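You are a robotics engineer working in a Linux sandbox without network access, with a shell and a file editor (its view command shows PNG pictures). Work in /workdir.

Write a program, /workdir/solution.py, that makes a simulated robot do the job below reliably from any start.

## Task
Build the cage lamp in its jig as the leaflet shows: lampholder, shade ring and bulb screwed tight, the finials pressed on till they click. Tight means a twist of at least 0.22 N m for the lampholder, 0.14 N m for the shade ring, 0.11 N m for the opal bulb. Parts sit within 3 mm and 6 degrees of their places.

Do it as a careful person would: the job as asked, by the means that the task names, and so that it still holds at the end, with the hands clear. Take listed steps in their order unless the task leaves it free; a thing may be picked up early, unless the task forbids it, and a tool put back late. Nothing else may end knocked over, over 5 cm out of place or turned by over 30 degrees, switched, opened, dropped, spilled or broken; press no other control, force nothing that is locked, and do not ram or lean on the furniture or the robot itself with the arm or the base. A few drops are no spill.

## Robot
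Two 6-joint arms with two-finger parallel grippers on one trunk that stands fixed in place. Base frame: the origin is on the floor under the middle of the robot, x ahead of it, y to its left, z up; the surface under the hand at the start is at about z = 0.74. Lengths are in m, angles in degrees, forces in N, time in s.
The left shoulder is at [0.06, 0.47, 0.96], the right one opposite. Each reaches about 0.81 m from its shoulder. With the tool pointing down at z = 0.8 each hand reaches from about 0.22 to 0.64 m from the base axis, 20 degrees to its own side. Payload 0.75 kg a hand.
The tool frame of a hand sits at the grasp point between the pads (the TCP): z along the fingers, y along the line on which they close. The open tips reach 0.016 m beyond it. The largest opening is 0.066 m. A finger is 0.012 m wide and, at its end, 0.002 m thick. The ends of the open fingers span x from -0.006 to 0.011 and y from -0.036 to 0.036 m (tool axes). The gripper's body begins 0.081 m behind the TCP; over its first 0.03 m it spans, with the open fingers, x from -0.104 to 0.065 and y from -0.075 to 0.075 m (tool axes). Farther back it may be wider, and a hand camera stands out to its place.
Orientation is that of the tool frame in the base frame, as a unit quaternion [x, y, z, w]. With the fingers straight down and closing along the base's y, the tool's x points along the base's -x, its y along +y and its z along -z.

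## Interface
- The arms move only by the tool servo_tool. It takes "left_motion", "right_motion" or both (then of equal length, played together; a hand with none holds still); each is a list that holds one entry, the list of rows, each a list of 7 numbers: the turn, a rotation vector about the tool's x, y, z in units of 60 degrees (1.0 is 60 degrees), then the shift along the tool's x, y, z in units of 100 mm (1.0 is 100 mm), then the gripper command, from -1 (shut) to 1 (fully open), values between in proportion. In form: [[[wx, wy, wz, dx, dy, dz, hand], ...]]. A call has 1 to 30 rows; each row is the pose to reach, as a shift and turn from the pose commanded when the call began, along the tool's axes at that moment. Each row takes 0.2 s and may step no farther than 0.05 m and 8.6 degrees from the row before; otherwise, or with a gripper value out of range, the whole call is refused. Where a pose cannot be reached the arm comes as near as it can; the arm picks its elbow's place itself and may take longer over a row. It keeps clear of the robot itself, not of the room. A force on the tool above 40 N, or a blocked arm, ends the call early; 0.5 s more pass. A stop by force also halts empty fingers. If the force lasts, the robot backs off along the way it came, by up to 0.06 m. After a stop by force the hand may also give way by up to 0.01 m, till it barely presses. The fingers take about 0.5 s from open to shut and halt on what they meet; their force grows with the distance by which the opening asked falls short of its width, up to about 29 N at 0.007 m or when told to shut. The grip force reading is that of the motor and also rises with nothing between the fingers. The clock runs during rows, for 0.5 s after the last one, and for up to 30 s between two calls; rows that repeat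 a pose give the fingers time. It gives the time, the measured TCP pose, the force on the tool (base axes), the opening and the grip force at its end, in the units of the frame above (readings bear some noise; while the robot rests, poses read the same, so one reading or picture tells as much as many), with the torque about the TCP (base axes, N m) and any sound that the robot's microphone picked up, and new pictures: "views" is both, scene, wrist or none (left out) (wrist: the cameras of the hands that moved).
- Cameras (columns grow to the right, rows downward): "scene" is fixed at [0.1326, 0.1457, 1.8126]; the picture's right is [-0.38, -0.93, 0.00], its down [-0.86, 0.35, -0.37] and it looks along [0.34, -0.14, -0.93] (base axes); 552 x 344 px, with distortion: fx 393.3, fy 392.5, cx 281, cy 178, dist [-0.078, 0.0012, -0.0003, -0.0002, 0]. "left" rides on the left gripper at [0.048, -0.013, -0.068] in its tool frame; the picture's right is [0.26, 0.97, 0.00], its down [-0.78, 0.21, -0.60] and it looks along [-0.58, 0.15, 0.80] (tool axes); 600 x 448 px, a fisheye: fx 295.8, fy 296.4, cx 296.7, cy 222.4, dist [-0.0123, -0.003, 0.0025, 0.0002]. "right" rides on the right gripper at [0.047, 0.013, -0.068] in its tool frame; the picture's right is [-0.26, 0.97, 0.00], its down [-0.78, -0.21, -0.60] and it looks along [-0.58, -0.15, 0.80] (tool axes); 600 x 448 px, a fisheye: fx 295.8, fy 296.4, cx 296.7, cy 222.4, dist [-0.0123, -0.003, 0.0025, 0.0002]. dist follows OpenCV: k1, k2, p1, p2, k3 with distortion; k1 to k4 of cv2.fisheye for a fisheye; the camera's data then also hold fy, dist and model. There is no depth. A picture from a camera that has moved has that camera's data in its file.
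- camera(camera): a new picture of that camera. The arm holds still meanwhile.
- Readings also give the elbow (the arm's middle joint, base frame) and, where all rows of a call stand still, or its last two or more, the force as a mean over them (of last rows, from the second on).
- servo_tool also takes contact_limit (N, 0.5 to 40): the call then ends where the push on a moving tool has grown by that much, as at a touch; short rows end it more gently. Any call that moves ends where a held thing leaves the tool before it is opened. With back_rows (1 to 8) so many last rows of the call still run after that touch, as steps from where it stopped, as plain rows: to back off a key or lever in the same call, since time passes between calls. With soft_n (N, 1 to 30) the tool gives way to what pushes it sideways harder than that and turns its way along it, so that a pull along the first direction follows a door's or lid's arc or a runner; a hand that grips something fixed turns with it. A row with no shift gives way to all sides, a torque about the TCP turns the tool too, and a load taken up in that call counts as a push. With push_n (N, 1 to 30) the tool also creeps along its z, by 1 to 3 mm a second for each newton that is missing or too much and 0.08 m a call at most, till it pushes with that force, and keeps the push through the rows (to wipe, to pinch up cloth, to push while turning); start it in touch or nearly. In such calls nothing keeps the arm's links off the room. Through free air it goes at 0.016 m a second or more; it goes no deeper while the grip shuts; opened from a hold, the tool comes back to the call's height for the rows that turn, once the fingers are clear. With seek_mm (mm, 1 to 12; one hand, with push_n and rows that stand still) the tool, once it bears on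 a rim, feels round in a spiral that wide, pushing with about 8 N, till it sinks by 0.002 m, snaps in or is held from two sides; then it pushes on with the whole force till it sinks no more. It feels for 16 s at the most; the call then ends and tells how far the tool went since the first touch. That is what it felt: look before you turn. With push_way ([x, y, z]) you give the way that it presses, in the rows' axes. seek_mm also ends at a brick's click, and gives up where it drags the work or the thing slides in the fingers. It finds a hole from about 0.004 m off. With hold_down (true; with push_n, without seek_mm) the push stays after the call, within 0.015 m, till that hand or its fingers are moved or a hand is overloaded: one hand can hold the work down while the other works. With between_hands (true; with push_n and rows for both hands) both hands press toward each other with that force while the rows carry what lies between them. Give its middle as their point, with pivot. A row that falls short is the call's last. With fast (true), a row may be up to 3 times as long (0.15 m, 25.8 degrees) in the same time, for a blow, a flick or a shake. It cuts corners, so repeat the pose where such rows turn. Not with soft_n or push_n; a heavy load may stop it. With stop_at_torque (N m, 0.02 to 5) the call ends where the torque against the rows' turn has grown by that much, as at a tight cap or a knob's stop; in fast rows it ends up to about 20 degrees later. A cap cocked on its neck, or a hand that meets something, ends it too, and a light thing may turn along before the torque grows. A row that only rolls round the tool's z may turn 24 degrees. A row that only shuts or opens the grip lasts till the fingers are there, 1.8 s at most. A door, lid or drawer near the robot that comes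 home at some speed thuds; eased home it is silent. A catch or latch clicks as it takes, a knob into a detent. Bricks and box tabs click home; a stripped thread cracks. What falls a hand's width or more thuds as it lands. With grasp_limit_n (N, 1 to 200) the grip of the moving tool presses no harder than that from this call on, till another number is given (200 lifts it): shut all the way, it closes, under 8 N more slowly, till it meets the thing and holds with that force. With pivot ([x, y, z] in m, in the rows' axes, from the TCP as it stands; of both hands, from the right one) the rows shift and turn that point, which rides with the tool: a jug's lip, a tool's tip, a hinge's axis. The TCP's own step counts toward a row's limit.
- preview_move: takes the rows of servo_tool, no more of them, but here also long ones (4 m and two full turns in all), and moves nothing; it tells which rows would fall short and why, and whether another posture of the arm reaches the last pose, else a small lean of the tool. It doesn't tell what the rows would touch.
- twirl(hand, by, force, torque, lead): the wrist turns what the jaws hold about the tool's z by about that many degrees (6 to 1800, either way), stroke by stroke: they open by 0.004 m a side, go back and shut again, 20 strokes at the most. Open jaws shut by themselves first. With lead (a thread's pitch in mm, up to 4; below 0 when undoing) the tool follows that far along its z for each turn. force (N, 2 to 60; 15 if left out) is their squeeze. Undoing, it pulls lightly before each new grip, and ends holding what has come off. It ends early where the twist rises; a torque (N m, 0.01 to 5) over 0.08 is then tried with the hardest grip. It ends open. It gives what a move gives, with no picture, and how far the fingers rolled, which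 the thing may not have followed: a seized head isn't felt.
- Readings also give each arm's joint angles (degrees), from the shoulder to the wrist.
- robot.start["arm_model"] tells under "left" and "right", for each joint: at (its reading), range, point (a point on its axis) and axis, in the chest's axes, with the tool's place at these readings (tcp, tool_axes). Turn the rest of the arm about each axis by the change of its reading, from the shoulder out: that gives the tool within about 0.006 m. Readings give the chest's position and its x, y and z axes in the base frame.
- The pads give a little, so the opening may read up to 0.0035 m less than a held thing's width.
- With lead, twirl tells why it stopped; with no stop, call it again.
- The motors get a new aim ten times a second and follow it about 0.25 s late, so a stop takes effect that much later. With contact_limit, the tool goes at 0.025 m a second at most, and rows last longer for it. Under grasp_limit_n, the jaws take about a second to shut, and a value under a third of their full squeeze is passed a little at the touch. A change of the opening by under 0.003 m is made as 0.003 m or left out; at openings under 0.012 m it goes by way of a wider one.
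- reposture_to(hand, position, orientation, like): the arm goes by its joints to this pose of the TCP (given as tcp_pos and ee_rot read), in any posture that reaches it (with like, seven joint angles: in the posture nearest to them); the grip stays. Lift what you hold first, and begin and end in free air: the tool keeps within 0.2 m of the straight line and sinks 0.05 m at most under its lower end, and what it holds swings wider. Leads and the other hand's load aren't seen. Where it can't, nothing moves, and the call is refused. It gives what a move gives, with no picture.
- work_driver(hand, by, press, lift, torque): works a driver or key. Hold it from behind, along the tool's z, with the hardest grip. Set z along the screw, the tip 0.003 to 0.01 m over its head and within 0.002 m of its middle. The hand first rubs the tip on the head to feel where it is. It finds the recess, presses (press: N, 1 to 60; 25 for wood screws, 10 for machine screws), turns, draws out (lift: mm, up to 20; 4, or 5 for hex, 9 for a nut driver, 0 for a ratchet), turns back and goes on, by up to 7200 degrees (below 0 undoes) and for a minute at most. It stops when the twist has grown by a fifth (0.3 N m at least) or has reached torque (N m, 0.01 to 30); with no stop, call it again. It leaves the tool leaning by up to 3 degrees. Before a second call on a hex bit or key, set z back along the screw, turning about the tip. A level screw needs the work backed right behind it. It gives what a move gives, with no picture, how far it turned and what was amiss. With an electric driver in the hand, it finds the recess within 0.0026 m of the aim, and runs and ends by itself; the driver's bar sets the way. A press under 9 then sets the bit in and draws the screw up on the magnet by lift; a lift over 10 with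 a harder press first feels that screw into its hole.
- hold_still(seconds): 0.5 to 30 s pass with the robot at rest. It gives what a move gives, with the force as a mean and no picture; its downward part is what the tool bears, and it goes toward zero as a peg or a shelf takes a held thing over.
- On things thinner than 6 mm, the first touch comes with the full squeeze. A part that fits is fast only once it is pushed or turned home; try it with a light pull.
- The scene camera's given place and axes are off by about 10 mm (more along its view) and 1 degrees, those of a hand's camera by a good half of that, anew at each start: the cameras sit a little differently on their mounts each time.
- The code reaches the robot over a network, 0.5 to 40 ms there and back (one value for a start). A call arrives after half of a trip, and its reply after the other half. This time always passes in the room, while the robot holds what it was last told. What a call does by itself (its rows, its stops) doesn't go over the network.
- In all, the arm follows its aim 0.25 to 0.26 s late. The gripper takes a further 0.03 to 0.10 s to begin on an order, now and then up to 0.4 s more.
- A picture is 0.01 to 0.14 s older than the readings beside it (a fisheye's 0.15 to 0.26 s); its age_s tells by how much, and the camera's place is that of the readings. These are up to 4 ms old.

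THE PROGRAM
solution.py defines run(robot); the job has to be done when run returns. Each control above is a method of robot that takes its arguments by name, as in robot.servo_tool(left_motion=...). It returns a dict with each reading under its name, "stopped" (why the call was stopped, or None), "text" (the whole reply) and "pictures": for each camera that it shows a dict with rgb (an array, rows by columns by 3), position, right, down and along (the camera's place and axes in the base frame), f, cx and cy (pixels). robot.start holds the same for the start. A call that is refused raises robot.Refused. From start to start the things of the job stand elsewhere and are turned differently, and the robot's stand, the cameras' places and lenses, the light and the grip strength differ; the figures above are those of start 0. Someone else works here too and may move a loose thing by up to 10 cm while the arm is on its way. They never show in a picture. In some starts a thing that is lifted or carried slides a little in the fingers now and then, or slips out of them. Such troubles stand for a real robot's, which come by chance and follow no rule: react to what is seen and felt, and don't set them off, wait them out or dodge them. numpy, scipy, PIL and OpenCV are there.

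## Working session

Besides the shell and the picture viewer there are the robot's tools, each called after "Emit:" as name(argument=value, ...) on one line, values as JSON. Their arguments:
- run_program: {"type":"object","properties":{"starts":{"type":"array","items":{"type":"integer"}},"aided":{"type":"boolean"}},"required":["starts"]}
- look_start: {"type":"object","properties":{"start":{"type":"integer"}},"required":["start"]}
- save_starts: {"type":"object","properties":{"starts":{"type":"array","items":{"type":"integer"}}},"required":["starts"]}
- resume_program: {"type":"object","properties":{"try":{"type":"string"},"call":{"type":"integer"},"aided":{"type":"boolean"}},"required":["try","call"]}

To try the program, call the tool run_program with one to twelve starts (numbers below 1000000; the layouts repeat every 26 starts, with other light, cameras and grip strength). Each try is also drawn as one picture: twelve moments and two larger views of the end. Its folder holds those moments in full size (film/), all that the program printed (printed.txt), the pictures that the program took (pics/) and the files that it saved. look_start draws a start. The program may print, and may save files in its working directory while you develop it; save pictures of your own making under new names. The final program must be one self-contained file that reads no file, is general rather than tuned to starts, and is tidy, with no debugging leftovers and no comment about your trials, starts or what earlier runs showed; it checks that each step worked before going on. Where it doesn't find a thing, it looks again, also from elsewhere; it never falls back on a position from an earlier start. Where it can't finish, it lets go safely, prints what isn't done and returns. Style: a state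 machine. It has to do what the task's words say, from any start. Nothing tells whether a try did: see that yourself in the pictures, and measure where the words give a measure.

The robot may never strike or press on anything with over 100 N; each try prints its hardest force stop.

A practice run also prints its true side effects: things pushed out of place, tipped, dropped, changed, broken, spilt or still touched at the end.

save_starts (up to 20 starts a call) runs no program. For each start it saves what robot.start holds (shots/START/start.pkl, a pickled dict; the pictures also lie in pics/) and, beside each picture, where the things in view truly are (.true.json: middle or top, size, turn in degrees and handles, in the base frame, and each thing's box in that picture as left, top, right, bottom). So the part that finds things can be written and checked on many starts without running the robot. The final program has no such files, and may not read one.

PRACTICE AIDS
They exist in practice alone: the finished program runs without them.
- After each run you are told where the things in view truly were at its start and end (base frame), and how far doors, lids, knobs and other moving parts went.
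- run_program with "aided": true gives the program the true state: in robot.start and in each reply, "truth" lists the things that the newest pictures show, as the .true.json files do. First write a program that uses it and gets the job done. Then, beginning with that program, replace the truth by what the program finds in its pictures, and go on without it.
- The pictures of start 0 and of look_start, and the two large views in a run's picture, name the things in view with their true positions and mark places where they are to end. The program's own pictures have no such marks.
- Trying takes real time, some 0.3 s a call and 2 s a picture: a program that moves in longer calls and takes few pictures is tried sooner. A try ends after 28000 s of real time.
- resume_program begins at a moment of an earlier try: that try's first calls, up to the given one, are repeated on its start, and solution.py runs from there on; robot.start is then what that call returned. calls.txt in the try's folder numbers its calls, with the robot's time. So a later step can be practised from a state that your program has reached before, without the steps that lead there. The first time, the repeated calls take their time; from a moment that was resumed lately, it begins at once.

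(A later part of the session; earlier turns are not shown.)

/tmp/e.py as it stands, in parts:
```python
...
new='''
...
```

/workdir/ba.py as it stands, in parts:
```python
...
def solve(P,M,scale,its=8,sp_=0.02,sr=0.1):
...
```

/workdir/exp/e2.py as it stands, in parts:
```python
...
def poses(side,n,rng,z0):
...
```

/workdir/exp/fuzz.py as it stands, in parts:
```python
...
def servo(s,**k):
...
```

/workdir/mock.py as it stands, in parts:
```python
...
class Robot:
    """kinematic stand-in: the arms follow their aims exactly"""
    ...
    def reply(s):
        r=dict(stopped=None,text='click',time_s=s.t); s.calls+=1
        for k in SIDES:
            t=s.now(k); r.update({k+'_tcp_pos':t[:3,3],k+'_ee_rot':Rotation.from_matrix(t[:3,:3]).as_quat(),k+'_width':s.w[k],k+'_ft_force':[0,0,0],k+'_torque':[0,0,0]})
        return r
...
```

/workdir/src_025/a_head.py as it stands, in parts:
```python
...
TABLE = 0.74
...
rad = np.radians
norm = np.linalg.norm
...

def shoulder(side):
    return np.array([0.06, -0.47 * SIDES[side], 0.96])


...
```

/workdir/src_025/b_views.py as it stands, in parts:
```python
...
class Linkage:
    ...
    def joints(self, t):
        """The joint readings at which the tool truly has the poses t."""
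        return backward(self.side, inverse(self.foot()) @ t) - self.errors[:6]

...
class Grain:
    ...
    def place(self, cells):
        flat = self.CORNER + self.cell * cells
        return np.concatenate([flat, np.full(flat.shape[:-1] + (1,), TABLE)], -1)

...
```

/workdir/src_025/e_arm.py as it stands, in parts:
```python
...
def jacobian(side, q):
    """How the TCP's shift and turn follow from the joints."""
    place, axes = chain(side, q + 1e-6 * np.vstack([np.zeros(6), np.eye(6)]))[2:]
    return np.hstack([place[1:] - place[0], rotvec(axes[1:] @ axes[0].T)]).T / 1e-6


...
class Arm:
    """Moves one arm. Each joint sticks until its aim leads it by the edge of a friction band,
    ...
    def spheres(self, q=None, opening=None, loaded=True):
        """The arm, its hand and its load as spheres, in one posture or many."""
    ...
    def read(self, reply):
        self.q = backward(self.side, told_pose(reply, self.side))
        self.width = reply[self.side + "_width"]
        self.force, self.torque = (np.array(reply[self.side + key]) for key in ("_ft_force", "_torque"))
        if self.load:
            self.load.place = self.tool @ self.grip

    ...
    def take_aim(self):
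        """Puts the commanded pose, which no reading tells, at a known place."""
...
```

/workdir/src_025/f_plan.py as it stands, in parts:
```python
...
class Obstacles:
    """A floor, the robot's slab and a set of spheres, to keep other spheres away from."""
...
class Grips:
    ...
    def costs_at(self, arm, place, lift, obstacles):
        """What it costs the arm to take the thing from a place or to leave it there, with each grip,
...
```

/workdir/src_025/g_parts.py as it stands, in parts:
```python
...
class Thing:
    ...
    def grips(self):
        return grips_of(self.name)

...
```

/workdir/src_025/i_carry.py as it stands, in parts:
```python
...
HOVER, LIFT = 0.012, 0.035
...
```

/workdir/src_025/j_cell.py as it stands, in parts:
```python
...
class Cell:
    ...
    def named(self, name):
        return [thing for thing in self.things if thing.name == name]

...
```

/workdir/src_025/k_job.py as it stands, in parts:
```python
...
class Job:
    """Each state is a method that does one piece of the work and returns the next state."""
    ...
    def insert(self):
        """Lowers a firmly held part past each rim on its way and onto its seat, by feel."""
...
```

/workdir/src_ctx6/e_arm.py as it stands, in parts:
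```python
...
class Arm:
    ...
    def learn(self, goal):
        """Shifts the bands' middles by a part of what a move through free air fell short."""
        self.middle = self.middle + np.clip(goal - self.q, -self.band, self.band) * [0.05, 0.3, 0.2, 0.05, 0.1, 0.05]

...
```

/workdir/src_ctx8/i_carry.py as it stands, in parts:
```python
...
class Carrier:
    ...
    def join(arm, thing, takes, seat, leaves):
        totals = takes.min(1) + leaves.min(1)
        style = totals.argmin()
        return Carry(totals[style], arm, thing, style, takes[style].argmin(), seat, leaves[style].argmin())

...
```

```bash
cd /workdir; grep -n "40 N" runs/023_start105/log.txt | cut -c1-60 | head -8; n=$(grep -n "PLAN hub" runs/023_start105/log.txt | head -1 | cut -d: -f1); sed -n "$n,$((n+50))p" runs/023_start105/log.txt | cut -c1-170; python - <<'E'
from PIL import Image
W=Image.new('RGB',(1800,900))
for k,x in enumerate(['pics/118_left.png','pics/119_right.png','pics/131_right.png','film/09_265s.png','film/10_321s.png','film/11_351s.png']):
    W.paste(Image.open('runs/026_start136/'+x).resize((600,450)),(600*(k%3),450*(k//3)))
W.save('v/h136.png')
E
cat runs/026_start136/pics/131_right.json | head -c 600
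```

```text
119:  83 201.7s servo l22  seat[104.9 43.8 -23.0][4.5 -2.9 3
120:  84 202.4s repos l  seat[105.0 44.1 -23.2][4.4 -2.8 30.
121:  SETBACK the left arm stopped in row 5 (left hand): the
125:  85 204.0s servo l15  seat[85.5 42.7 -26.6][6.7 -0.1 26
126:  86 204.7s repos l  seat[85.9 43.5 -26.6][6.8 -0.2 26.8
127:  SETBACK the left arm stopped in row 4 (left hand): the
131:  87 206.3s servo l16  seat[83.1 47.5 -22.6][7.2 0.2 26.
132:  88 207.1s repos l  seat[83.2 47.5 -22.5][7.3 0.1 26.9]
  PLAN hub left cost 2.1 lean 30>29
FETCH hub (call 75, 190s, cpu 39) wall 12:40:44
  78 193.2s servo l12  hold[2.0 0.7 -48.9][0.1 0.2 0.0] w46.9 F[4 -3 -0] T[0.09 0.06 -0.03] g0  
  79 camera left
  FIT 0079_8_hub 1 hub 0.87/230 d[0.4 0.1 0.0][0.0 0.0 0.1] drift [0.1 0.0 0.5]
GRASP hub (call 78, 193s, cpu 39) wall 12:40:51
  80 196.8s servo l15  hold[0.7 0.0 0.6][-0.1 0.2 0.2] w46.9 F[2 -1 -2] T[-0.06 -0.17 0.00] g0  
  81 198.3s servo l1 grasp_limit_n=200  hold[0.6 -0.2 0.5][-0.1 0.2 0.2] w30.6 F[5 -2 -1] T[-0.05 -0.06 -0.01] g27  
  82 200.0s servo l6  seat[106.4 40.2 -28.7][0.6 0.4 32.0] w30.6 F[3 -2 -4] T[-0.07 -0.15 0.00] g27  
BRING hub (call 82, 200s, cpu 39) wall 12:41:03
  83 201.7s servo l22  seat[104.9 43.8 -23.0][4.5 -2.9 30.4] w30.6 F[1 -1 -1] T[0.09 -0.02 0.00] g27 stopped in row 5 (left hand): the force on the tool passed its limit 
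  84 202.4s repos l  seat[105.0 44.1 -23.2][4.4 -2.8 30.4] w30.6 F[4 -2 -2] T[0.02 -0.05 0.02] g27  stops so far: 1, the hardest at 40 N
  SETBACK the left arm stopped in row 5 (left hand): the force on the tool passed its limit at 40 N (the readings are from after the stop); the commanded pose is now the 
RECOVER hub (call 84, 202s, cpu 39) wall 12:41:10
REPLAN hub (call 84, 202s, cpu 39) wall 12:41:10
BRING hub (call 84, 202s, cpu 39) wall 12:41:10
  85 204.0s servo l15  seat[85.5 42.7 -26.6][6.7 -0.1 26.8] w30.6 F[-7 5 -0] T[0.05 0.21 -0.01] g27 stopped in row 4 (left hand): the force on the tool passed its limit a
  86 204.7s repos l  seat[85.9 43.5 -26.6][6.8 -0.2 26.8] w30.6 F[8 -5 -3] T[0.09 0.16 0.01] g27  stops so far: 2, the hardest at 40 N
  SETBACK the left arm stopped in row 4 (left hand): the force on the tool passed its limit at 40 N (the readings are from after the stop); the commanded pose is now the 
RECOVER hub (call 86, 205s, cpu 39) wall 12:41:15
REPLAN hub (call 86, 205s, cpu 39) wall 12:41:15
BRING hub (call 86, 205s, cpu 40) wall 12:41:15
  87 206.3s servo l16  seat[83.1 47.5 -22.6][7.2 0.2 26.8] w30.6 F[-8 6 -2] T[0.04 -0.04 -0.03] g27 stopped in row 4 (left hand): the force on the tool passed its limit a
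  88 207.1s repos l  seat[83.2 47.5 -22.5][7.3 0.1 26.9] w30.6 F[7 -4 -3] T[0.03 0.05 0.02] g26  stops so far: 3, the hardest at 40 N
  SETBACK the left arm stopped in row 4 (left hand): the force on the tool passed its limit at 40 N (the readings are from after the stop); the commanded pose is now the 
RECOVER hub (call 88, 207s, cpu 40) wall 12:41:19
REPLAN hub (call 88, 207s, cpu 40) wall 12:41:19
BRING hub (call 88, 207s, cpu 40) wall 12:41:20
  89 211.9s servo l18  seat[65.2 -145.2 142.6][1.1 6.4 -52.7] w30.6 F[11 -11 -2] T[0.10 0.17 0.08] g27   stops so far: 3, the hardest at 40 N
  90 216.1s servo l18  seat[-0.7 0.3 10.3][0.0 0.0 0.3] w30.6 F[0 0 -6] T[-0.17 -0.07 -0.15] g27   stops so far: 3, the hardest at 40 N
SET_DOWN hub (call 90, 216s, cpu 40) wall 12:41:38
  91 218.0s servo l7  seat[0.9 -1.6 0.7][-0.1 -0.1 -0.4] w30.6 F[-5 5 2] T[0.04 -0.11 -0.17] g27   stops so far: 3, the hardest at 40 N
  92 219.0s servo l1 grasp_limit_n=200  hold[0.2 -0.2 -0.1][-0.1 0.3 -0.4] w48.8 F[-3 4 2] T[-0.01 -0.01 -0.07] g0   stops so far: 3, the hardest at 40 N
  93 221.1s servo l8  hold[0.2 -2.4 -52.4][0.4 0.6 -0.5] w48.8 F[3 -4 -2] T[0.19 0.04 0.10] g0   stops so far: 3, the hardest at 40 N
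TIDY hub (call 93, 221s, cpu 40) wall 12:41:46
CHOOSE hub (call 93, 221s, cpu 40) wall 12:41:46
  PLAN hub left cost 0.9 lean 24>24
FETCH hub (call 93, 221s, cpu 41) wall 12:41:47
  94 225.8s servo l17  hold[-18.6 44.9 -83.2][-23.4 11.1 -49.5] w48.8 F[0 -0 3] T[-0.02 -0.08 -0.03] g0   stops so far: 3, the hardest at 40 N
  95 229.6s servo l16  hold[-1.5 0.0 -51.4][0.0 -0.0 0.2] w48.8 F[-4 1 -1] T[-0.04 -0.17 0.11] g0   stops so far: 3, the hardest at 40 N
  96 camera left
  FIT 0096_9_hub 1 hub 0.82/236 d[0.1 -0.5 0.0][0.0 0.0 -0.0] drift [0.0 -0.1 0.4]
GRASP hub (call 95, 230s, cpu 41) wall 12:42:01
  97 232.4s servo l11  hold[-0.9 -0.2 -0.1][-0.1 0.2 0.3] w48.8 F[-5 1 -1] T[0.00 -0.19 0.16] g0   stops so far: 3, the hardest at 40 N
  98 233.3s servo l1 grasp_limit_n=200  hold[-1.4 0.3 -0.3][-0.2 0.0 0.2] w29.7 F[1 -0 -0] T[0.02 0.17 -0.15] g27   stops so far: 3, the hardest at 40 N
  99 235.7s servo l8  seat[-90.6 220.8 -25.1][0.1 0.2 -59.7] w29.9 F[1 1 -3] T[-0.06 0.19 -0.05] g27   stops so far: 3, the hardest at 40 N
BRING hub (call 99, 236s, cpu 41) wall 12:42:10
  100 240.9s servo r23   w66.0 F[-1 -1 -1] T[0.08 -0.07 0.00] g0   stops so far: 3, the hardest at 40 N
  101 245.4s servo l18  seat[22.6 -29.0 157.5][-1.6 -25.3 -58.4] w29.9 F[-13 10 -6] T[-0.17 -0.12 0.08] g27   stops so far: 3, the hardest at 40 N
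  102 249.6s servo l18  seat[-2.6 2.3 56.8][0.8 0.9 -0.1] w29.9 F[-7 8 -6] T[-0.07 -0.17 -0.04] g27   stops so far: 3, the hardest at 40 N
ALIGN hub (call 102, 250s, cpu 41) wall 12:42:39
{"position": [0.5797, -0.0951, 0.8159], "right": [-0.5597, 0.8046, 0.1981], "down": [0.0684, -0.1935, 0.9787], "along": [0.8258, 0.5614, 0.0532], "f": 295.8, "cx": 296.7, "cy": 222.4, "fy": 296.4, "dist": [-0.0123, -0.003, 0.0025, 0.0002], "model": "fisheye", "age_s": 0.202}
```

View /workdir/v/h136.png

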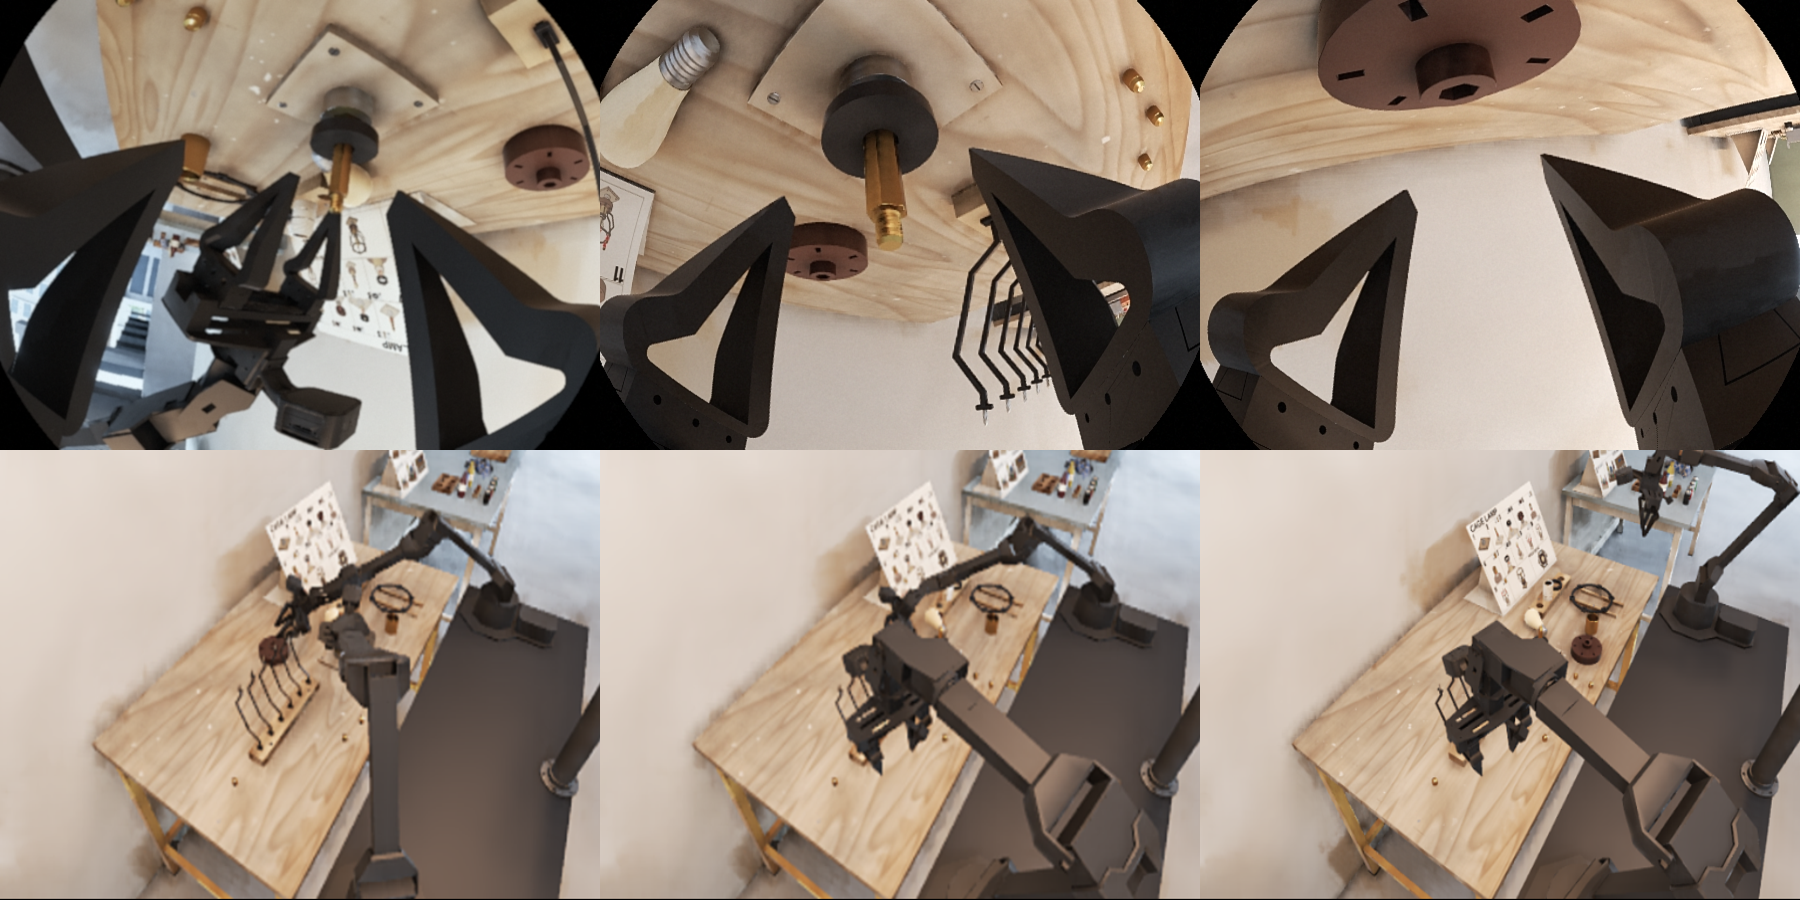

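```bash
cd /workdir; cat mock.py; ls shots | tr '\n' ' '
```

```text
from dev import *
import traceback
class Robot:
    """kinematic stand-in: the arms follow their aims exactly"""
    def __init__(s):
        s.t=0; s.calls=0; s.pics=0; s.cmd={k:forward(k,posture(k,*PARK)) for k in SIDES}; s.w={k:.066 for k in SIDES}; s.job=None
        s.start=s.reply(); s.start['pictures']={k:s.pic(k) for k in SIDES}
    def mount(s,k):
        g=SIDES[k]; return pose([.048,.013*g,-.068],Rotation.from_matrix(np.array([[-.26*g,.97,0],[-.78,-.21*g,-.6],[-.58,-.15*g,.8]]).T).as_matrix())
    def now(s,k):
        q=backward(k,s.cmd[k]); 
        if s.job: a=[a for a in s.job.cell.arms if a.side==k][0]; q=2*q-a.led(q)
        return forward(k,q)
    def pic(s,k):
        c=s.now(k)@s.mount(k)
        return dict(position=c[:3,3],right=c[:3,0],down=c[:3,1],along=c[:3,2],f=295.8,fy=296.4,cx=296.7,cy=222.4,dist=[-.0123,-.003,.0025,.0002],rgb=np.zeros((448,600,3),np.uint8))
    def reply(s):
        r=dict(stopped=None,text='click',time_s=s.t); s.calls+=1
        for k in SIDES:
            t=s.now(k); r.update({k+'_tcp_pos':t[:3,3],k+'_ee_rot':Rotation.from_matrix(t[:3,:3]).as_quat(),k+'_width':s.w[k],k+'_ft_force':[0,0,0],k+'_torque':[0,0,0]})
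        return r
    def camera(s,camera): s.pics+=1; return dict(pictures={camera:s.pic(camera)})
    def reposture_to(s,hand,position,orientation,like): s.cmd[hand]=pose(position,Rotation.from_quat(orientation).as_matrix()); s.t+=.8; return s.reply()
    def servo_tool(s,**k):
        for side in SIDES:
            if side+'_motion' in k:
                rows=np.array(k[side+'_motion'][0]); assert len(rows)<=30 and np.isfinite(rows).all(); r=rows[-1]
                s.cmd[side]=s.cmd[side]@pose(r[3:6]*.1,turn(r[:3]*rad(60))); s.t+=.2*len(rows)+.5
                w=(r[6]+1)/2*.066
                if 'stop_at_torque' in k: s.job.turner.twist=9; s.job.turner.turns=4
                s.w[side]=w if w>0 else (s.w[side] if s.shut.get(side) else s.job.carry.width-.001); s.shut[side]=w==0
        return s.reply()
    shut={}
    class Refused(Exception): pass
class FakeFit:
    def __init__(s,guesses,views):
        s.places={t:t.place for g in guesses for t in g.things}; s.support={t:.8 for t in s.places}; s.drifts=np.zeros((len(views),3))
    def doubt(s,*a): return np.array([.0003,0,0])
Cell.measure=lambda s,g,v,*a:FakeFit(g,v)
import dev
_route=dev.route; STATS=[]
def _r(arm,goal,ob,margin=0.022):
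    t=time.time(); p=_route(arm,goal,ob,margin)
    STATS.append((time.time()-t,margin,-1 if p is None else len(p),0 if p is None else travel(np.vstack([arm.q,p])[1:],np.vstack([arm.q,p])[:-1]).sum()/max(.05,travel(arm.q,goal)))); return p
dev.route=_r
def mock(n,verbose=True,hook=None):
    r=Robot(); job=Job(r); r.job=job; c=job.cell
    c.things=[Thing(a,b) for a,b in pickle.load(open('/workdir/shots/%d/found.pkl'%n,'rb'))]; c.floor=TABLE
    for a,e in zip(c.arms,pickle.load(open('/workdir/shots/%d/errors.pkl'%n,'rb'))): a.linkage.errors=e
    for a in c.arms: a.read(r.reply()); a.take_aim()
    state=job.tidy; t0=time.time(); line=''
    while state:
        t1=time.time(); name=state.__name__
        try: state=state()
        except Setback as e:
            print(n,'SETBACK in',name,e); break
        if verbose and name in('choose','tidy') and state==job.fetch:
            def d(k):
                a=k.thing.place@k.hold; b=k.goal@k.hold
                return '%s%.1f(%d>%d)'%(k.arm.side[0],k.cost,np.degrees(np.arccos(-.99999*a[2,2])),np.degrees(np.arccos(-.99999*b[2,2])))
            line+=' %s:%s%s'%(job.carry.thing.name[:4],'+'.join(d(k) for k in job.carries),'' if job.carries[-1].seat.base else '*')
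        if hook: hook(job,name)
        if time.time()-t1>4: line+=' [%s %.0fs]'%(name,time.time()-t1)
    print(n,c.jig.place[:2,3],'cpu %.0f sim %.0f calls %d pics %d'%(time.time()-t0,r.t,r.calls,r.pics),line,flush=True)
    print('   routes %d, %.0fs, slow:'%(len(STATS),sum(s[0] for s in STATS)),' '.join('%.0fs/%g/%d/%.1f'%s for s in STATS if s[0]>1.5 or s[2]<0)); STATS.clear()
    return job
if __name__=='__main__':
    for n in sys.argv[1:]: mock(int(n))
0 1 10 11 12 13 14 15 16 17 18 19 2 20 21 22 23 24 25 26 27 28 3 4 5 50 51 52 53 6 7 8 9 
```

```bash
cd /workdir; export OMP_NUM_THREADS=1; cat > exp/t_str.py <<'E'
import sys; sys.path.insert(0,'/workdir')
from mock import *
import glob
np.set_printoptions(precision=1,suppress=True,linewidth=200)
def gain(side,q):
    return np.linalg.inv(jacobian(side,q).T)[:3]
for f in ['023_start105']:
    h=open('/workdir/runs/%s/learn.pkl'%f,'rb')
    try:
        while True:
            side,load,goal,q,mid,n=pickle.load(h)
            if 76<=n<=92: print(n,side,load,np.degrees(goal),np.degrees(q-goal),np.degrees(mid)[1:3])
    except EOFError: pass
R=[]
for f in sorted(glob.glob('/workdir/runs/02[0-4]_*/learn.pkl')):
    h=open(f,'rb')
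    try:
        while True:
            side,load,goal,q,mid,n=pickle.load(h); R.append(np.degrees(np.r_[goal,q-goal,mid]))
    except EOFError: pass
R=np.array(R)
for a,b in ((30,45),(45,50),(50,55),(55,60),(60,70),(70,90),(90,170)):
    m=(R[:,2]>=a)&(R[:,2]<b)
    if m.any(): print('elbow',a,b,m.sum(),'q2',R[m,1].mean().round(),'err mean',R[m,6:12].mean(0),'max',np.abs(R[m,6:12]).max(0))
for a,b in ((-90,0),(0,20),(20,40),(40,50),(50,60),(60,65),(65,70)):
    m=(R[:,1]>=a)&(R[:,1]<b)
    if m.any(): print('shoulder',a,b,m.sum(),'err mean',R[m,6:12].mean(0),'max',np.abs(R[m,6:12]).max(0))
n=6
r=Robot(); job=Job(r); r.job=job; c=job.cell
c.things=[Thing(a,b) for a,b in pickle.load(open('/workdir/shots/%d/found.pkl'%n,'rb'))]; c.floor=TABLE
for a in c.arms: a.read(r.reply()); a.take_aim()
hub=c.named('hub')[0]; print(hub.middle*1e3)
for a in c.arms:
    costs=hub.grips.costs_at(a,hub.place,LIFT,Obstacles(c.spheres([hub])))
    for k in np.argsort(costs,None)[:4]:
        i=np.unravel_index(k,costs.shape)
        if np.isfinite(costs[i]):
            t=hub.place@hub.grips.poses[i]; q=a.linkage.joints(t); print(a.side,costs[i].round(1),np.degrees(np.arccos(-t[2,2])).round(),np.degrees(q),'N/Nm',norm(gain(a.side,q),axis=0))
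E
python exp/t_str.py
```

```text
78 left  [ 33.1  51.7  57.5   5.9  40.3 -15.4] [-0.1  0.1  0.2  0.2  0.  -0.2] [-1.  -0.5]
80 left  [ 33.5  62.5  44.6   5.2  42.3 -14.4] [ 0.   0.2 -0.2 -0.2  0.3  0. ] [-1.  -0.5]
90 left hub [ 43.8  29.8 108.  -43.3  48.2 117.8] [ 0.   0.2 -0.   0.   0.   0.4] [-1.  -0.5]
elbow 30 45 160 q2 44.0 err mean [-0.   0.1 -0.  -0.   0.1  0. ] max [0.3 1.  1.9 0.9 1.5 0.9]
elbow 45 50 174 q2 40.0 err mean [-0.   0.   0.   0.   0.1 -0. ] max [0.4 0.9 1.2 1.1 1.1 1.1]
elbow 50 55 285 q2 41.0 err mean [-0.   0.1  0.  -0.1  0.1  0.1] max [0.4 1.2 1.4 0.9 1.  1.3]
elbow 55 60 498 q2 36.0 err mean [-0.   0.1  0.   0.   0.  -0. ] max [0.6 1.  1.6 1.  1.  1. ]
elbow 60 70 628 q2 35.0 err mean [-0.   0.1  0.   0.   0.  -0. ] max [0.8 0.8 1.3 1.2 1.  0.8]
elbow 70 90 970 q2 25.0 err mean [-0.   0.   0.   0.1  0.  -0. ] max [1.2 1.  1.4 1.8 0.8 1.9]
elbow 90 170 1223 q2 10.0 err mean [-0.  -0.1 -0.   0.  -0.  -0. ] max [0.9 1.2 1.1 2.3 1.4 2. ]
shoulder -90 0 319 err mean [-0.  -0.4 -0.   0.  -0.   0. ] max [0.9 1.2 0.9 0.7 0.6 1.2]
shoulder 0 20 780 err mean [-0.  0. -0.  0. -0. -0.] max [0.8 0.9 1.1 1.7 1.4 1.8]
shoulder 20 40 1903 err mean [-0.  0.  0.  0.  0. -0.] max [1.2 1.4 1.7 2.3 1.3 2. ]
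shoulder 40 50 653 err mean [-0.   0.1 -0.  -0.   0.   0. ] max [0.8 1.2 1.9 1.3 1.5 1.5]
shoulder 50 60 234 err mean [-0.   0.1 -0.1  0.   0.  -0.1] max [0.4 1.  1.3 0.8 0.8 1.1]
shoulder 60 65 55 err mean [ 0.   0.1 -0.1 -0.2  0.1  0.2] max [0.3 0.8 1.2 1.1 0.8 0.9]
shoulder 65 70 7 err mean [-0.   0.  -0.1 -0.2  0.2  0.3] max [0.1 0.4 0.7 0.6 0.5 0.8]
[674.4 -40.4 760. ]
right 3.4 56.0 [ 33.3  68.8  44.1  28.5  12.9 -32.1] N/Nm [ 1.7  6.  11.7 14.   5.4 14.6]
right 3.5 56.0 [ 37.7  69.4  42.9 -39.5  15.9  45.3] N/Nm [ 1.7  6.2 12.1 14.7  5.  15.5]
right 4.2 60.0 [ 37.9  68.7  46.9 -65.1  11.7  70.9] N/Nm [ 1.7  5.6 10.8 25.1  2.8 25.7]
right 6.3 52.0 [ 33.3  69.5  41.1  18.4  18.5 158. ] N/Nm [ 1.7  6.6 12.8  7.4  6.4  8.2]
```

```bash
cd /workdir; export OMP_NUM_THREADS=1; cat > exp/t_str2.py <<'E'
import sys; sys.path.insert(0,'/workdir')
from dev import *
import glob,re
np.set_printoptions(precision=1,suppress=True,linewidth=200)
def drag(side,q):
    b=rad(0.8)*max(np.sin(q[1])-.33,-.3)
    tq=np.array([0,-(rad(.72)+b)*220,rad(.38)*227,0,0,0])
    return norm(np.linalg.solve(jacobian(side,q).T,tq)[:3])
rows=[]
for f in sorted(glob.glob('/workdir/runs/02[0-4]_*/learn.pkl')):
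    log=open(f.replace('learn.pkl','log.txt')).read()
    grasps={int(n):w for w,n in re.findall(r'GRASP (.*) \(call (\d+)',log)}
    h=open(f,'rb')
    try:
        while True:
            side,load,goal,q,mid,n=pickle.load(h)
            if (np.abs(q-goal)>Arm.ASTRAY).any(): print('astray',f.split('/')[-2],n,load,np.degrees(goal),np.degrees(q-goal))
            w=[v for k,v in grasps.items() if 0<n-k<=2]
            if load or w: rows.append((drag(side,q),f.split('/')[-2],n,load or 'take '+w[0],np.degrees(q[1:3])))
    except EOFError: pass
rows.sort(key=lambda r:-r[0])
for r in rows[:22]: print('%.0f'%r[0],*r[1:])
d=np.array([r[0] for r in rows]); print(len(d),[(t,(d>t).sum()) for t in (26,28,30,32,34,36,38)])
E
python exp/t_str2.py; grep -l "40 N" runs/0[12]*/printed.txt
```

```text
astray 022_start79 104  [ 74.1  49.6  57.2 -48.5  62.   91.1] [ 0.   1.  -1.6  0.6  0.9 -0.5]
astray 022_start79 533  [ 48.9  32.2  35.5   0.8 111.9 119.1] [ 0.1  0.8 -1.7 -0.1  0.8 -0. ]
astray 022_start79 664  [ 49.7  37.6  23.2  -1.6 120.  118.9] [ 0.   1.4 -1.7 -0.1  0.8 -0.1]
astray 022_start97 287  [ 49.4  35.3  28.3  -0.8 116.8 119.1] [-0.1  1.1 -1.7  0.1  0.8 -0.3]
astray 023_start105 724  [  48.    22.6  131.9 -101.5   29.   143.6] [ 0.  -0.5  0.   2.3 -0.9 -2. ]
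astray 024_start120 474  [ 72.5  49.8  42.4 -25.7  77.   75.7] [-0.1  0.7 -1.9  0.7  1.5 -0.4]
63 024_start125 634 finial [45.4 32.3]
63 024_start125 635 finial [45.4 32.4]
61 024_start125 636 finial [45.3 32.8]
61 024_start125 637 finial [45.3 32.9]
60 024_start125 596 hoop [43.6 33. ]
59 024_start125 603 hoop [43.1 33.3]
59 024_start125 601 hoop [43.5 33.4]
58 024_start125 602 hoop [43.3 33.8]
56 024_start109 919 finial [42.5 34.7]
55 024_start125 610 hoop [42.5 34.9]
55 023_start123 677 finial [44.4 35.3]
55 024_start125 670 finial [44.7 35.4]
55 024_start109 918 finial [42.8 35.2]
54 022_start79 216 rib [47.1 35.8]
54 024_start125 609 hoop [42.1 35.4]
54 022_start79 215 rib [46.4 36. ]
54 024_start125 608 hoop [41.6 35.4]
53 023_start105 790 finial [45.6 36.1]
53 023_start123 718 finial [43.4 35.8]
53 022_start79 217 rib [46.8 36.4]
53 024_start109 917 finial [41.9 35.7]
53 024_start125 660 finial [44.  36.3]
1462 [(26, np.int64(653)), (28, np.int64(485)), (30, np.int64(390)), (32, np.int64(252)), (34, np.int64(183)), (36, np.int64(128)), (38, np.int64(102))]
runs/017_start14/printed.txt
runs/018_start47/printed.txt
runs/019_start58/printed.txt
runs/020_start32/printed.txt
runs/022_start79/printed.txt
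runs/023_start105/printed.txt
runs/026_start136/printed.txt
```

```bash
cd /workdir; for s in 132 138; do python - $s <<'E'
import sys,glob,json,numpy as np
s=sys.argv[1]
p=sorted(glob.glob(f'runs/026_start{s}/pics/*.json'),key=lambda x:int(x.split('/')[-1].split('_')[0]))
out=[]
for x in p:
    n=int(x.split('/')[-1].split('_')[0]); d=json.load(open(x))
    if 400<n<850 and 'left' in x: out.append('%d(%d,%d,%d)'%(n,*(np.array(d['position'])*100).round()))
print(s,' '.join(out))
E
done
```

```text
132 406(45,43,93) 413(44,0,99) 423(44,0,96) 427(41,2,99) 431(40,7,92) 440(22,-3,99) 449(25,-9,92) 451(45,9,99) 458(45,9,99) 462(45,9,99) 465(50,37,89) 471(34,-3,95) 480(35,-3,92) 484(32,-1,96) 489(41,12,92) 498(32,14,97) 508(22,-7,92) 515(22,-7,92) 520(22,-7,92) 526(22,-7,92) 532(22,-7,92) 539(22,-7,92) 544(22,-7,92) 552(22,-7,92) 558(22,-7,92) 562(22,-7,92) 567(22,-7,92) 572(22,-7,92) 578(22,-7,92) 586(22,-7,92) 591(22,-7,92) 593(28,2,99) 602(25,-8,90) 604(29,1,97) 609(29,1,97) 613(29,1,97) 617(41,17,93) 626(42,12,100) 638(44,13,89) 646(44,13,90) 653(44,13,90) 657(44,13,90) 665(44,13,90) 671(44,13,90) 676(44,13,90) 680(14,-3,89) 683(31,16,93) 689(40,14,89) 693(16,-8,90) 695(18,5,89) 701(18,5,89) 705(18,5,89) 710(43,22,93) 719(32,11,101) 730(30,7,91) 736(30,7,91) 741(30,7,91) 749(30,7,91) 756(30,7,91) 758(16,-3,88) 761(43,7,95) 766(43,7,95) 768(21,4,93) 770(17,-8,92) 776(24,6,97) 778(43,6,95) 781(15,-2,93) 787(15,-2,93) 791(15,-2,93) 794(34,7,102) 796(44,14,92) 803(25,9,92) 805(43,6,93) 808(16,-1,94) 814(25,4,98) 816(33,13,92) 818(13,-6,89) 823(13,-6,90) 827(13,-6,90) 841(40,12,108) 847(40,12,109)
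138 429(38,21,99) 434(42,4,104) 448(42,4,104) 455(42,4,104) 467(42,4,104) 478(42,4,103) 484(42,4,104) 498(42,4,104) 512(42,4,104) 528(42,3,103) 543(42,4,103) 558(43,4,102) 561(43,4,103) 567(42,3,102) 580(42,3,102) 593(43,4,101) 602(36,17,107) 609(29,17,112) 617(45,16,95) 629(45,16,92) 633(45,19,95) 636(38,36,100) 644(41,4,105) 655(41,4,102) 659(39,6,106) 664(50,57,89) 671(35,13,95) 678(35,13,94) 684(35,13,91) 688(32,15,95) 691(38,26,99) 698(41,6,104) 710(41,6,104) 718(41,6,101) 722(41,10,105) 726(50,52,90) 734(32,2,96) 739(31,2,97) 751(32,2,97) 762(32,3,94) 766(29,1,98) 769(39,31,99) 778(29,2,105) 790(24,22,96) 799(26,23,94) 804(26,23,94) 808(26,23,94) 819(31,19,110) 822(31,19,110) 826(31,19,110) 829(48,28,85) 834(43,14,108) 841(43,14,106) 845(44,14,106)
```

```bash
cd /workdir; for r in 017_start14 018_start47 019_start58 020_start32 022_start79; do echo "== $r"; grep -B4 -m1 "limit at 40" runs/$r/log.txt | cut -c1-175; grep -c "SETBACK.*limit at 40" runs/$r/log.txt; done; export OMP_NUM_THREADS=1; cat > exp/t_str3.py <<'E'
import sys; sys.path.insert(0,'/workdir')
from dev import *
import glob,re
np.set_printoptions(precision=0,suppress=True,linewidth=200)
rows=[]
for f in sorted(glob.glob('/workdir/runs/0[12]*_*/learn.pkl')):
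    log=open(f.replace('learn.pkl','log.txt')).read()
    grasps={int(n):w for w,n in re.findall(r'GRASP (.*) \(call (\d+)',log)}
    stops=[int(n) for n in re.findall(r'\n  (\d+) [\d.]+s servo[^\n]*limit at 40',log)]
    h=open(f,'rb')
    try:
        while True:
            rec=pickle.load(h)
            if len(rec)!=6: break
            side,load,goal,q,mid,n=rec
            w=[v for k,v in grasps.items() if 0<n-k<=2]
            if w and not load and (np.degrees(q[2])<52 or np.degrees(q[1])>60 or w[0]=='hub' and np.degrees(q[2])<70): rows.append((w[0],np.degrees(q[1]).round(),np.degrees(q[2]).round(),'STOP' if any(0<s-n<6 for s in stops) else ''))
    except EOFError: pass
print(' | '.join('%s %d %d %s'%r for r in sorted(rows)))
E
python exp/t_str3.py
```

```text
== 017_start14
RECOVER cord grip (call 76, 207s, cpu 38) wall 04:36:42
  77 208.6s servo r7  seat[7.3 -1.5 14.1][0.8 -0.5 -1.1] w13.4 F[8 14 -12] T[0.14 -0.12 -0.07]  
REPLAN cord grip (call 77, 209s, cpu 38) wall 04:36:47
BRING cord grip (call 77, 209s, cpu 39) wall 04:36:47
  78 212.1s servo r27  seat[24.8 -6.5 30.5][-5.0 2.2 -47.7] w13.4 F[3 4 -1] T[0.17 0.01 0.05] stopped in row 9 (right hand): the force on the tool passed its limit at 40 N (th
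1
== 018_start47
  81 190.1s servo r4  hold[-0.2 0.4 0.2][0.1 -0.2 -0.2] w47.0 F[-0 -0 -3] T[0.12 -0.15 -0.16]  
  82 191.1s servo r1 grasp_limit_n=200  hold[-0.3 0.3 0.1][-0.0 -0.2 -0.1] w29.7 F[2 0 -1] T[0.06 -0.05 -0.09]  
  83 193.2s servo r8  seat[123.9 -42.3 -31.2][-0.9 0.2 -44.5] w29.7 F[-7 -3 -2] T[0.00 -0.04 -0.05]  
BRING hub (call 83, 193s, cpu 42) wall 05:19:28
  84 195.0s servo r19  seat[100.7 -35.2 -30.9][-4.2 1.3 -36.2] w29.7 F[-9 -5 2] T[-0.01 0.23 0.09] stopped in row 6 (right hand): the force on the tool passed its limit at 40 
1
== 019_start58
GRASP hub (call 90, 239s, cpu 49) wall 06:50:47
  92 242.9s servo r13  hold[1.1 1.2 -0.3][0.1 0.2 0.1] w46.7 F[2 0 -2] T[-0.08 0.17 0.18]  
  93 244.3s servo r4  hold[0.2 -0.9 -0.3][-0.0 -0.0 -0.2] w46.7 F[2 -1 -3] T[0.04 0.12 0.04]  
  94 245.3s servo r1 grasp_limit_n=200  hold[0.1 -0.5 -0.3][0.1 0.1 0.2] w29.6 F[4 -0 -0] T[-0.01 0.17 0.10]  
  95 247.3s servo r10  seat[191.0 102.6 -54.2][0.1 2.3 70.7] w29.6 F[1 0 -1] T[-0.07 0.03 0.03] stopped in row 8 (right hand): the force on the tool passed its limit at 40 N (
1
== 020_start32
  100 266.8s servo r4  hold[-2.4 -0.5 -0.2][-0.0 -0.2 0.0] w47.0 F[0 1 -2] T[0.14 -0.12 -0.08]  
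  101 268.2s servo r4  hold[-2.5 -0.4 -0.3][0.0 -0.2 -0.0] w47.0 F[-0 -1 -3] T[0.13 -0.16 -0.10]  
  102 269.5s servo r4  hold[-1.1 -0.4 -0.5][-0.1 0.1 -0.0] w47.0 F[-1 -1 -1] T[0.12 -0.18 -0.08]  
  103 270.6s servo r1 grasp_limit_n=200  hold[-1.4 -0.5 -0.5][-0.1 0.1 0.1] w29.6 F[-2 -1 -1] T[0.09 -0.27 -0.08]  
  104 272.1s servo r8  seat[191.4 102.6 -54.4][0.4 2.0 70.2] w29.6 F[5 3 -1] T[-0.16 0.17 0.12] stopped in row 5 (right hand): the force on the tool passed its limit at 40 N (
1
== 022_start79
  FIT 0078_9_hub 1 hub 0.82/242 d[1.4 -1.2 0.0][0.0 0.0 0.0] drift [0.4 -0.3 1.5]
GRASP hub (call 77, 196s, cpu 43) wall 10:56:37
  79 199.5s servo l15  hold[-1.1 0.8 -0.2][-0.1 -0.1 0.1] w46.7 F[12 -7 -1] T[0.09 0.21 -0.04] g0  
  80 200.5s servo l1 grasp_limit_n=200  hold[-0.8 0.5 -0.4][-0.1 -0.1 0.2] w30.6 F[-6 4 -0] T[-0.24 -0.28 0.03] g33  
  81 201.7s servo l6  seat[108.6 42.8 -53.1][1.1 -0.0 32.3] w30.6 F[8 -4 -2] T[0.14 0.17 -0.01] g33 stopped in row 4 (left hand): the force on the tool passed its limit at 40 
3
bulb 59 52  | bulb 60 47  | bulb 60 49  | bulb 61 46  | bulb 61 53  | bulb 63 44  | collar 61 52  | collar 64 47  | collar 65 41  | cord grip 59 47  | cord grip 60 42  | cord grip 60 45  | cord grip 64 37  | finial 60 51  | finial 60 52  | finial 60 52  | finial 60 56  | finial 61 47  | finial 61 48  | finial 61 48  | finial 61 56  | finial 61 56  | finial 61 57  | finial 61 58  | finial 62 45  | finial 62 48  | finial 62 55  | finial 62 58  | finial 63 44  | finial 63 50  | finial 63 51  | finial 63 55  | finial 64 44  | finial 64 49  | finial 65 43  | finial 65 48  | finial 65 53  | finial 66 46  | finial 66 47  | finial 67 43  | hub 48 69  | hub 54 65  | hub 60 52  | hub 62 47  | hub 63 43 STOP | hub 63 44 STOP | hub 63 45  | hub 63 45  | hub 64 45  | hub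 64 46  | hub 65 55  | hub 65 55  | hub 66 47  | hub 66 49 STOP | hub 69 47 STOP | hub 70 43 STOP | rib 46 51  | rib 60 55  | rib 60 56  | rib 61 51  | rib 61 54  | rib 62 53  | rib 62 54  | rib 62 54  | rib 62 60  | rib 63 51  | rib 64 51  | shade ring 60 43  | sleeve 62 52  | sleeve 62 52 
```

```bash
cd /workdir; python - <<'E'
from PIL import Image, ImageDraw
import glob
def mont(s,lo,hi,name,step=1):
    p=sorted(glob.glob(f'runs/026_start{s}/pics/*.png'),key=lambda x:int(x.split('/')[-1].split('_')[0]))
    p=[x for x in p if lo<=int(x.split('/')[-1].split('_')[0])<=hi][:20]
    W=Image.new('RGB',(2000,1200))
    for k,x in enumerate(p):
        im=Image.open(x).resize((400,300)); ImageDraw.Draw(im).text((5,5),x.split('/')[-1],fill='yellow')
        W.paste(im,(400*(k%5),300*(k//5)))
    W.save(name)
mont(132,497,600,'v/r132.png'); mont(138,428,600,'v/r138.png')
E
```

```text
(no output)
```

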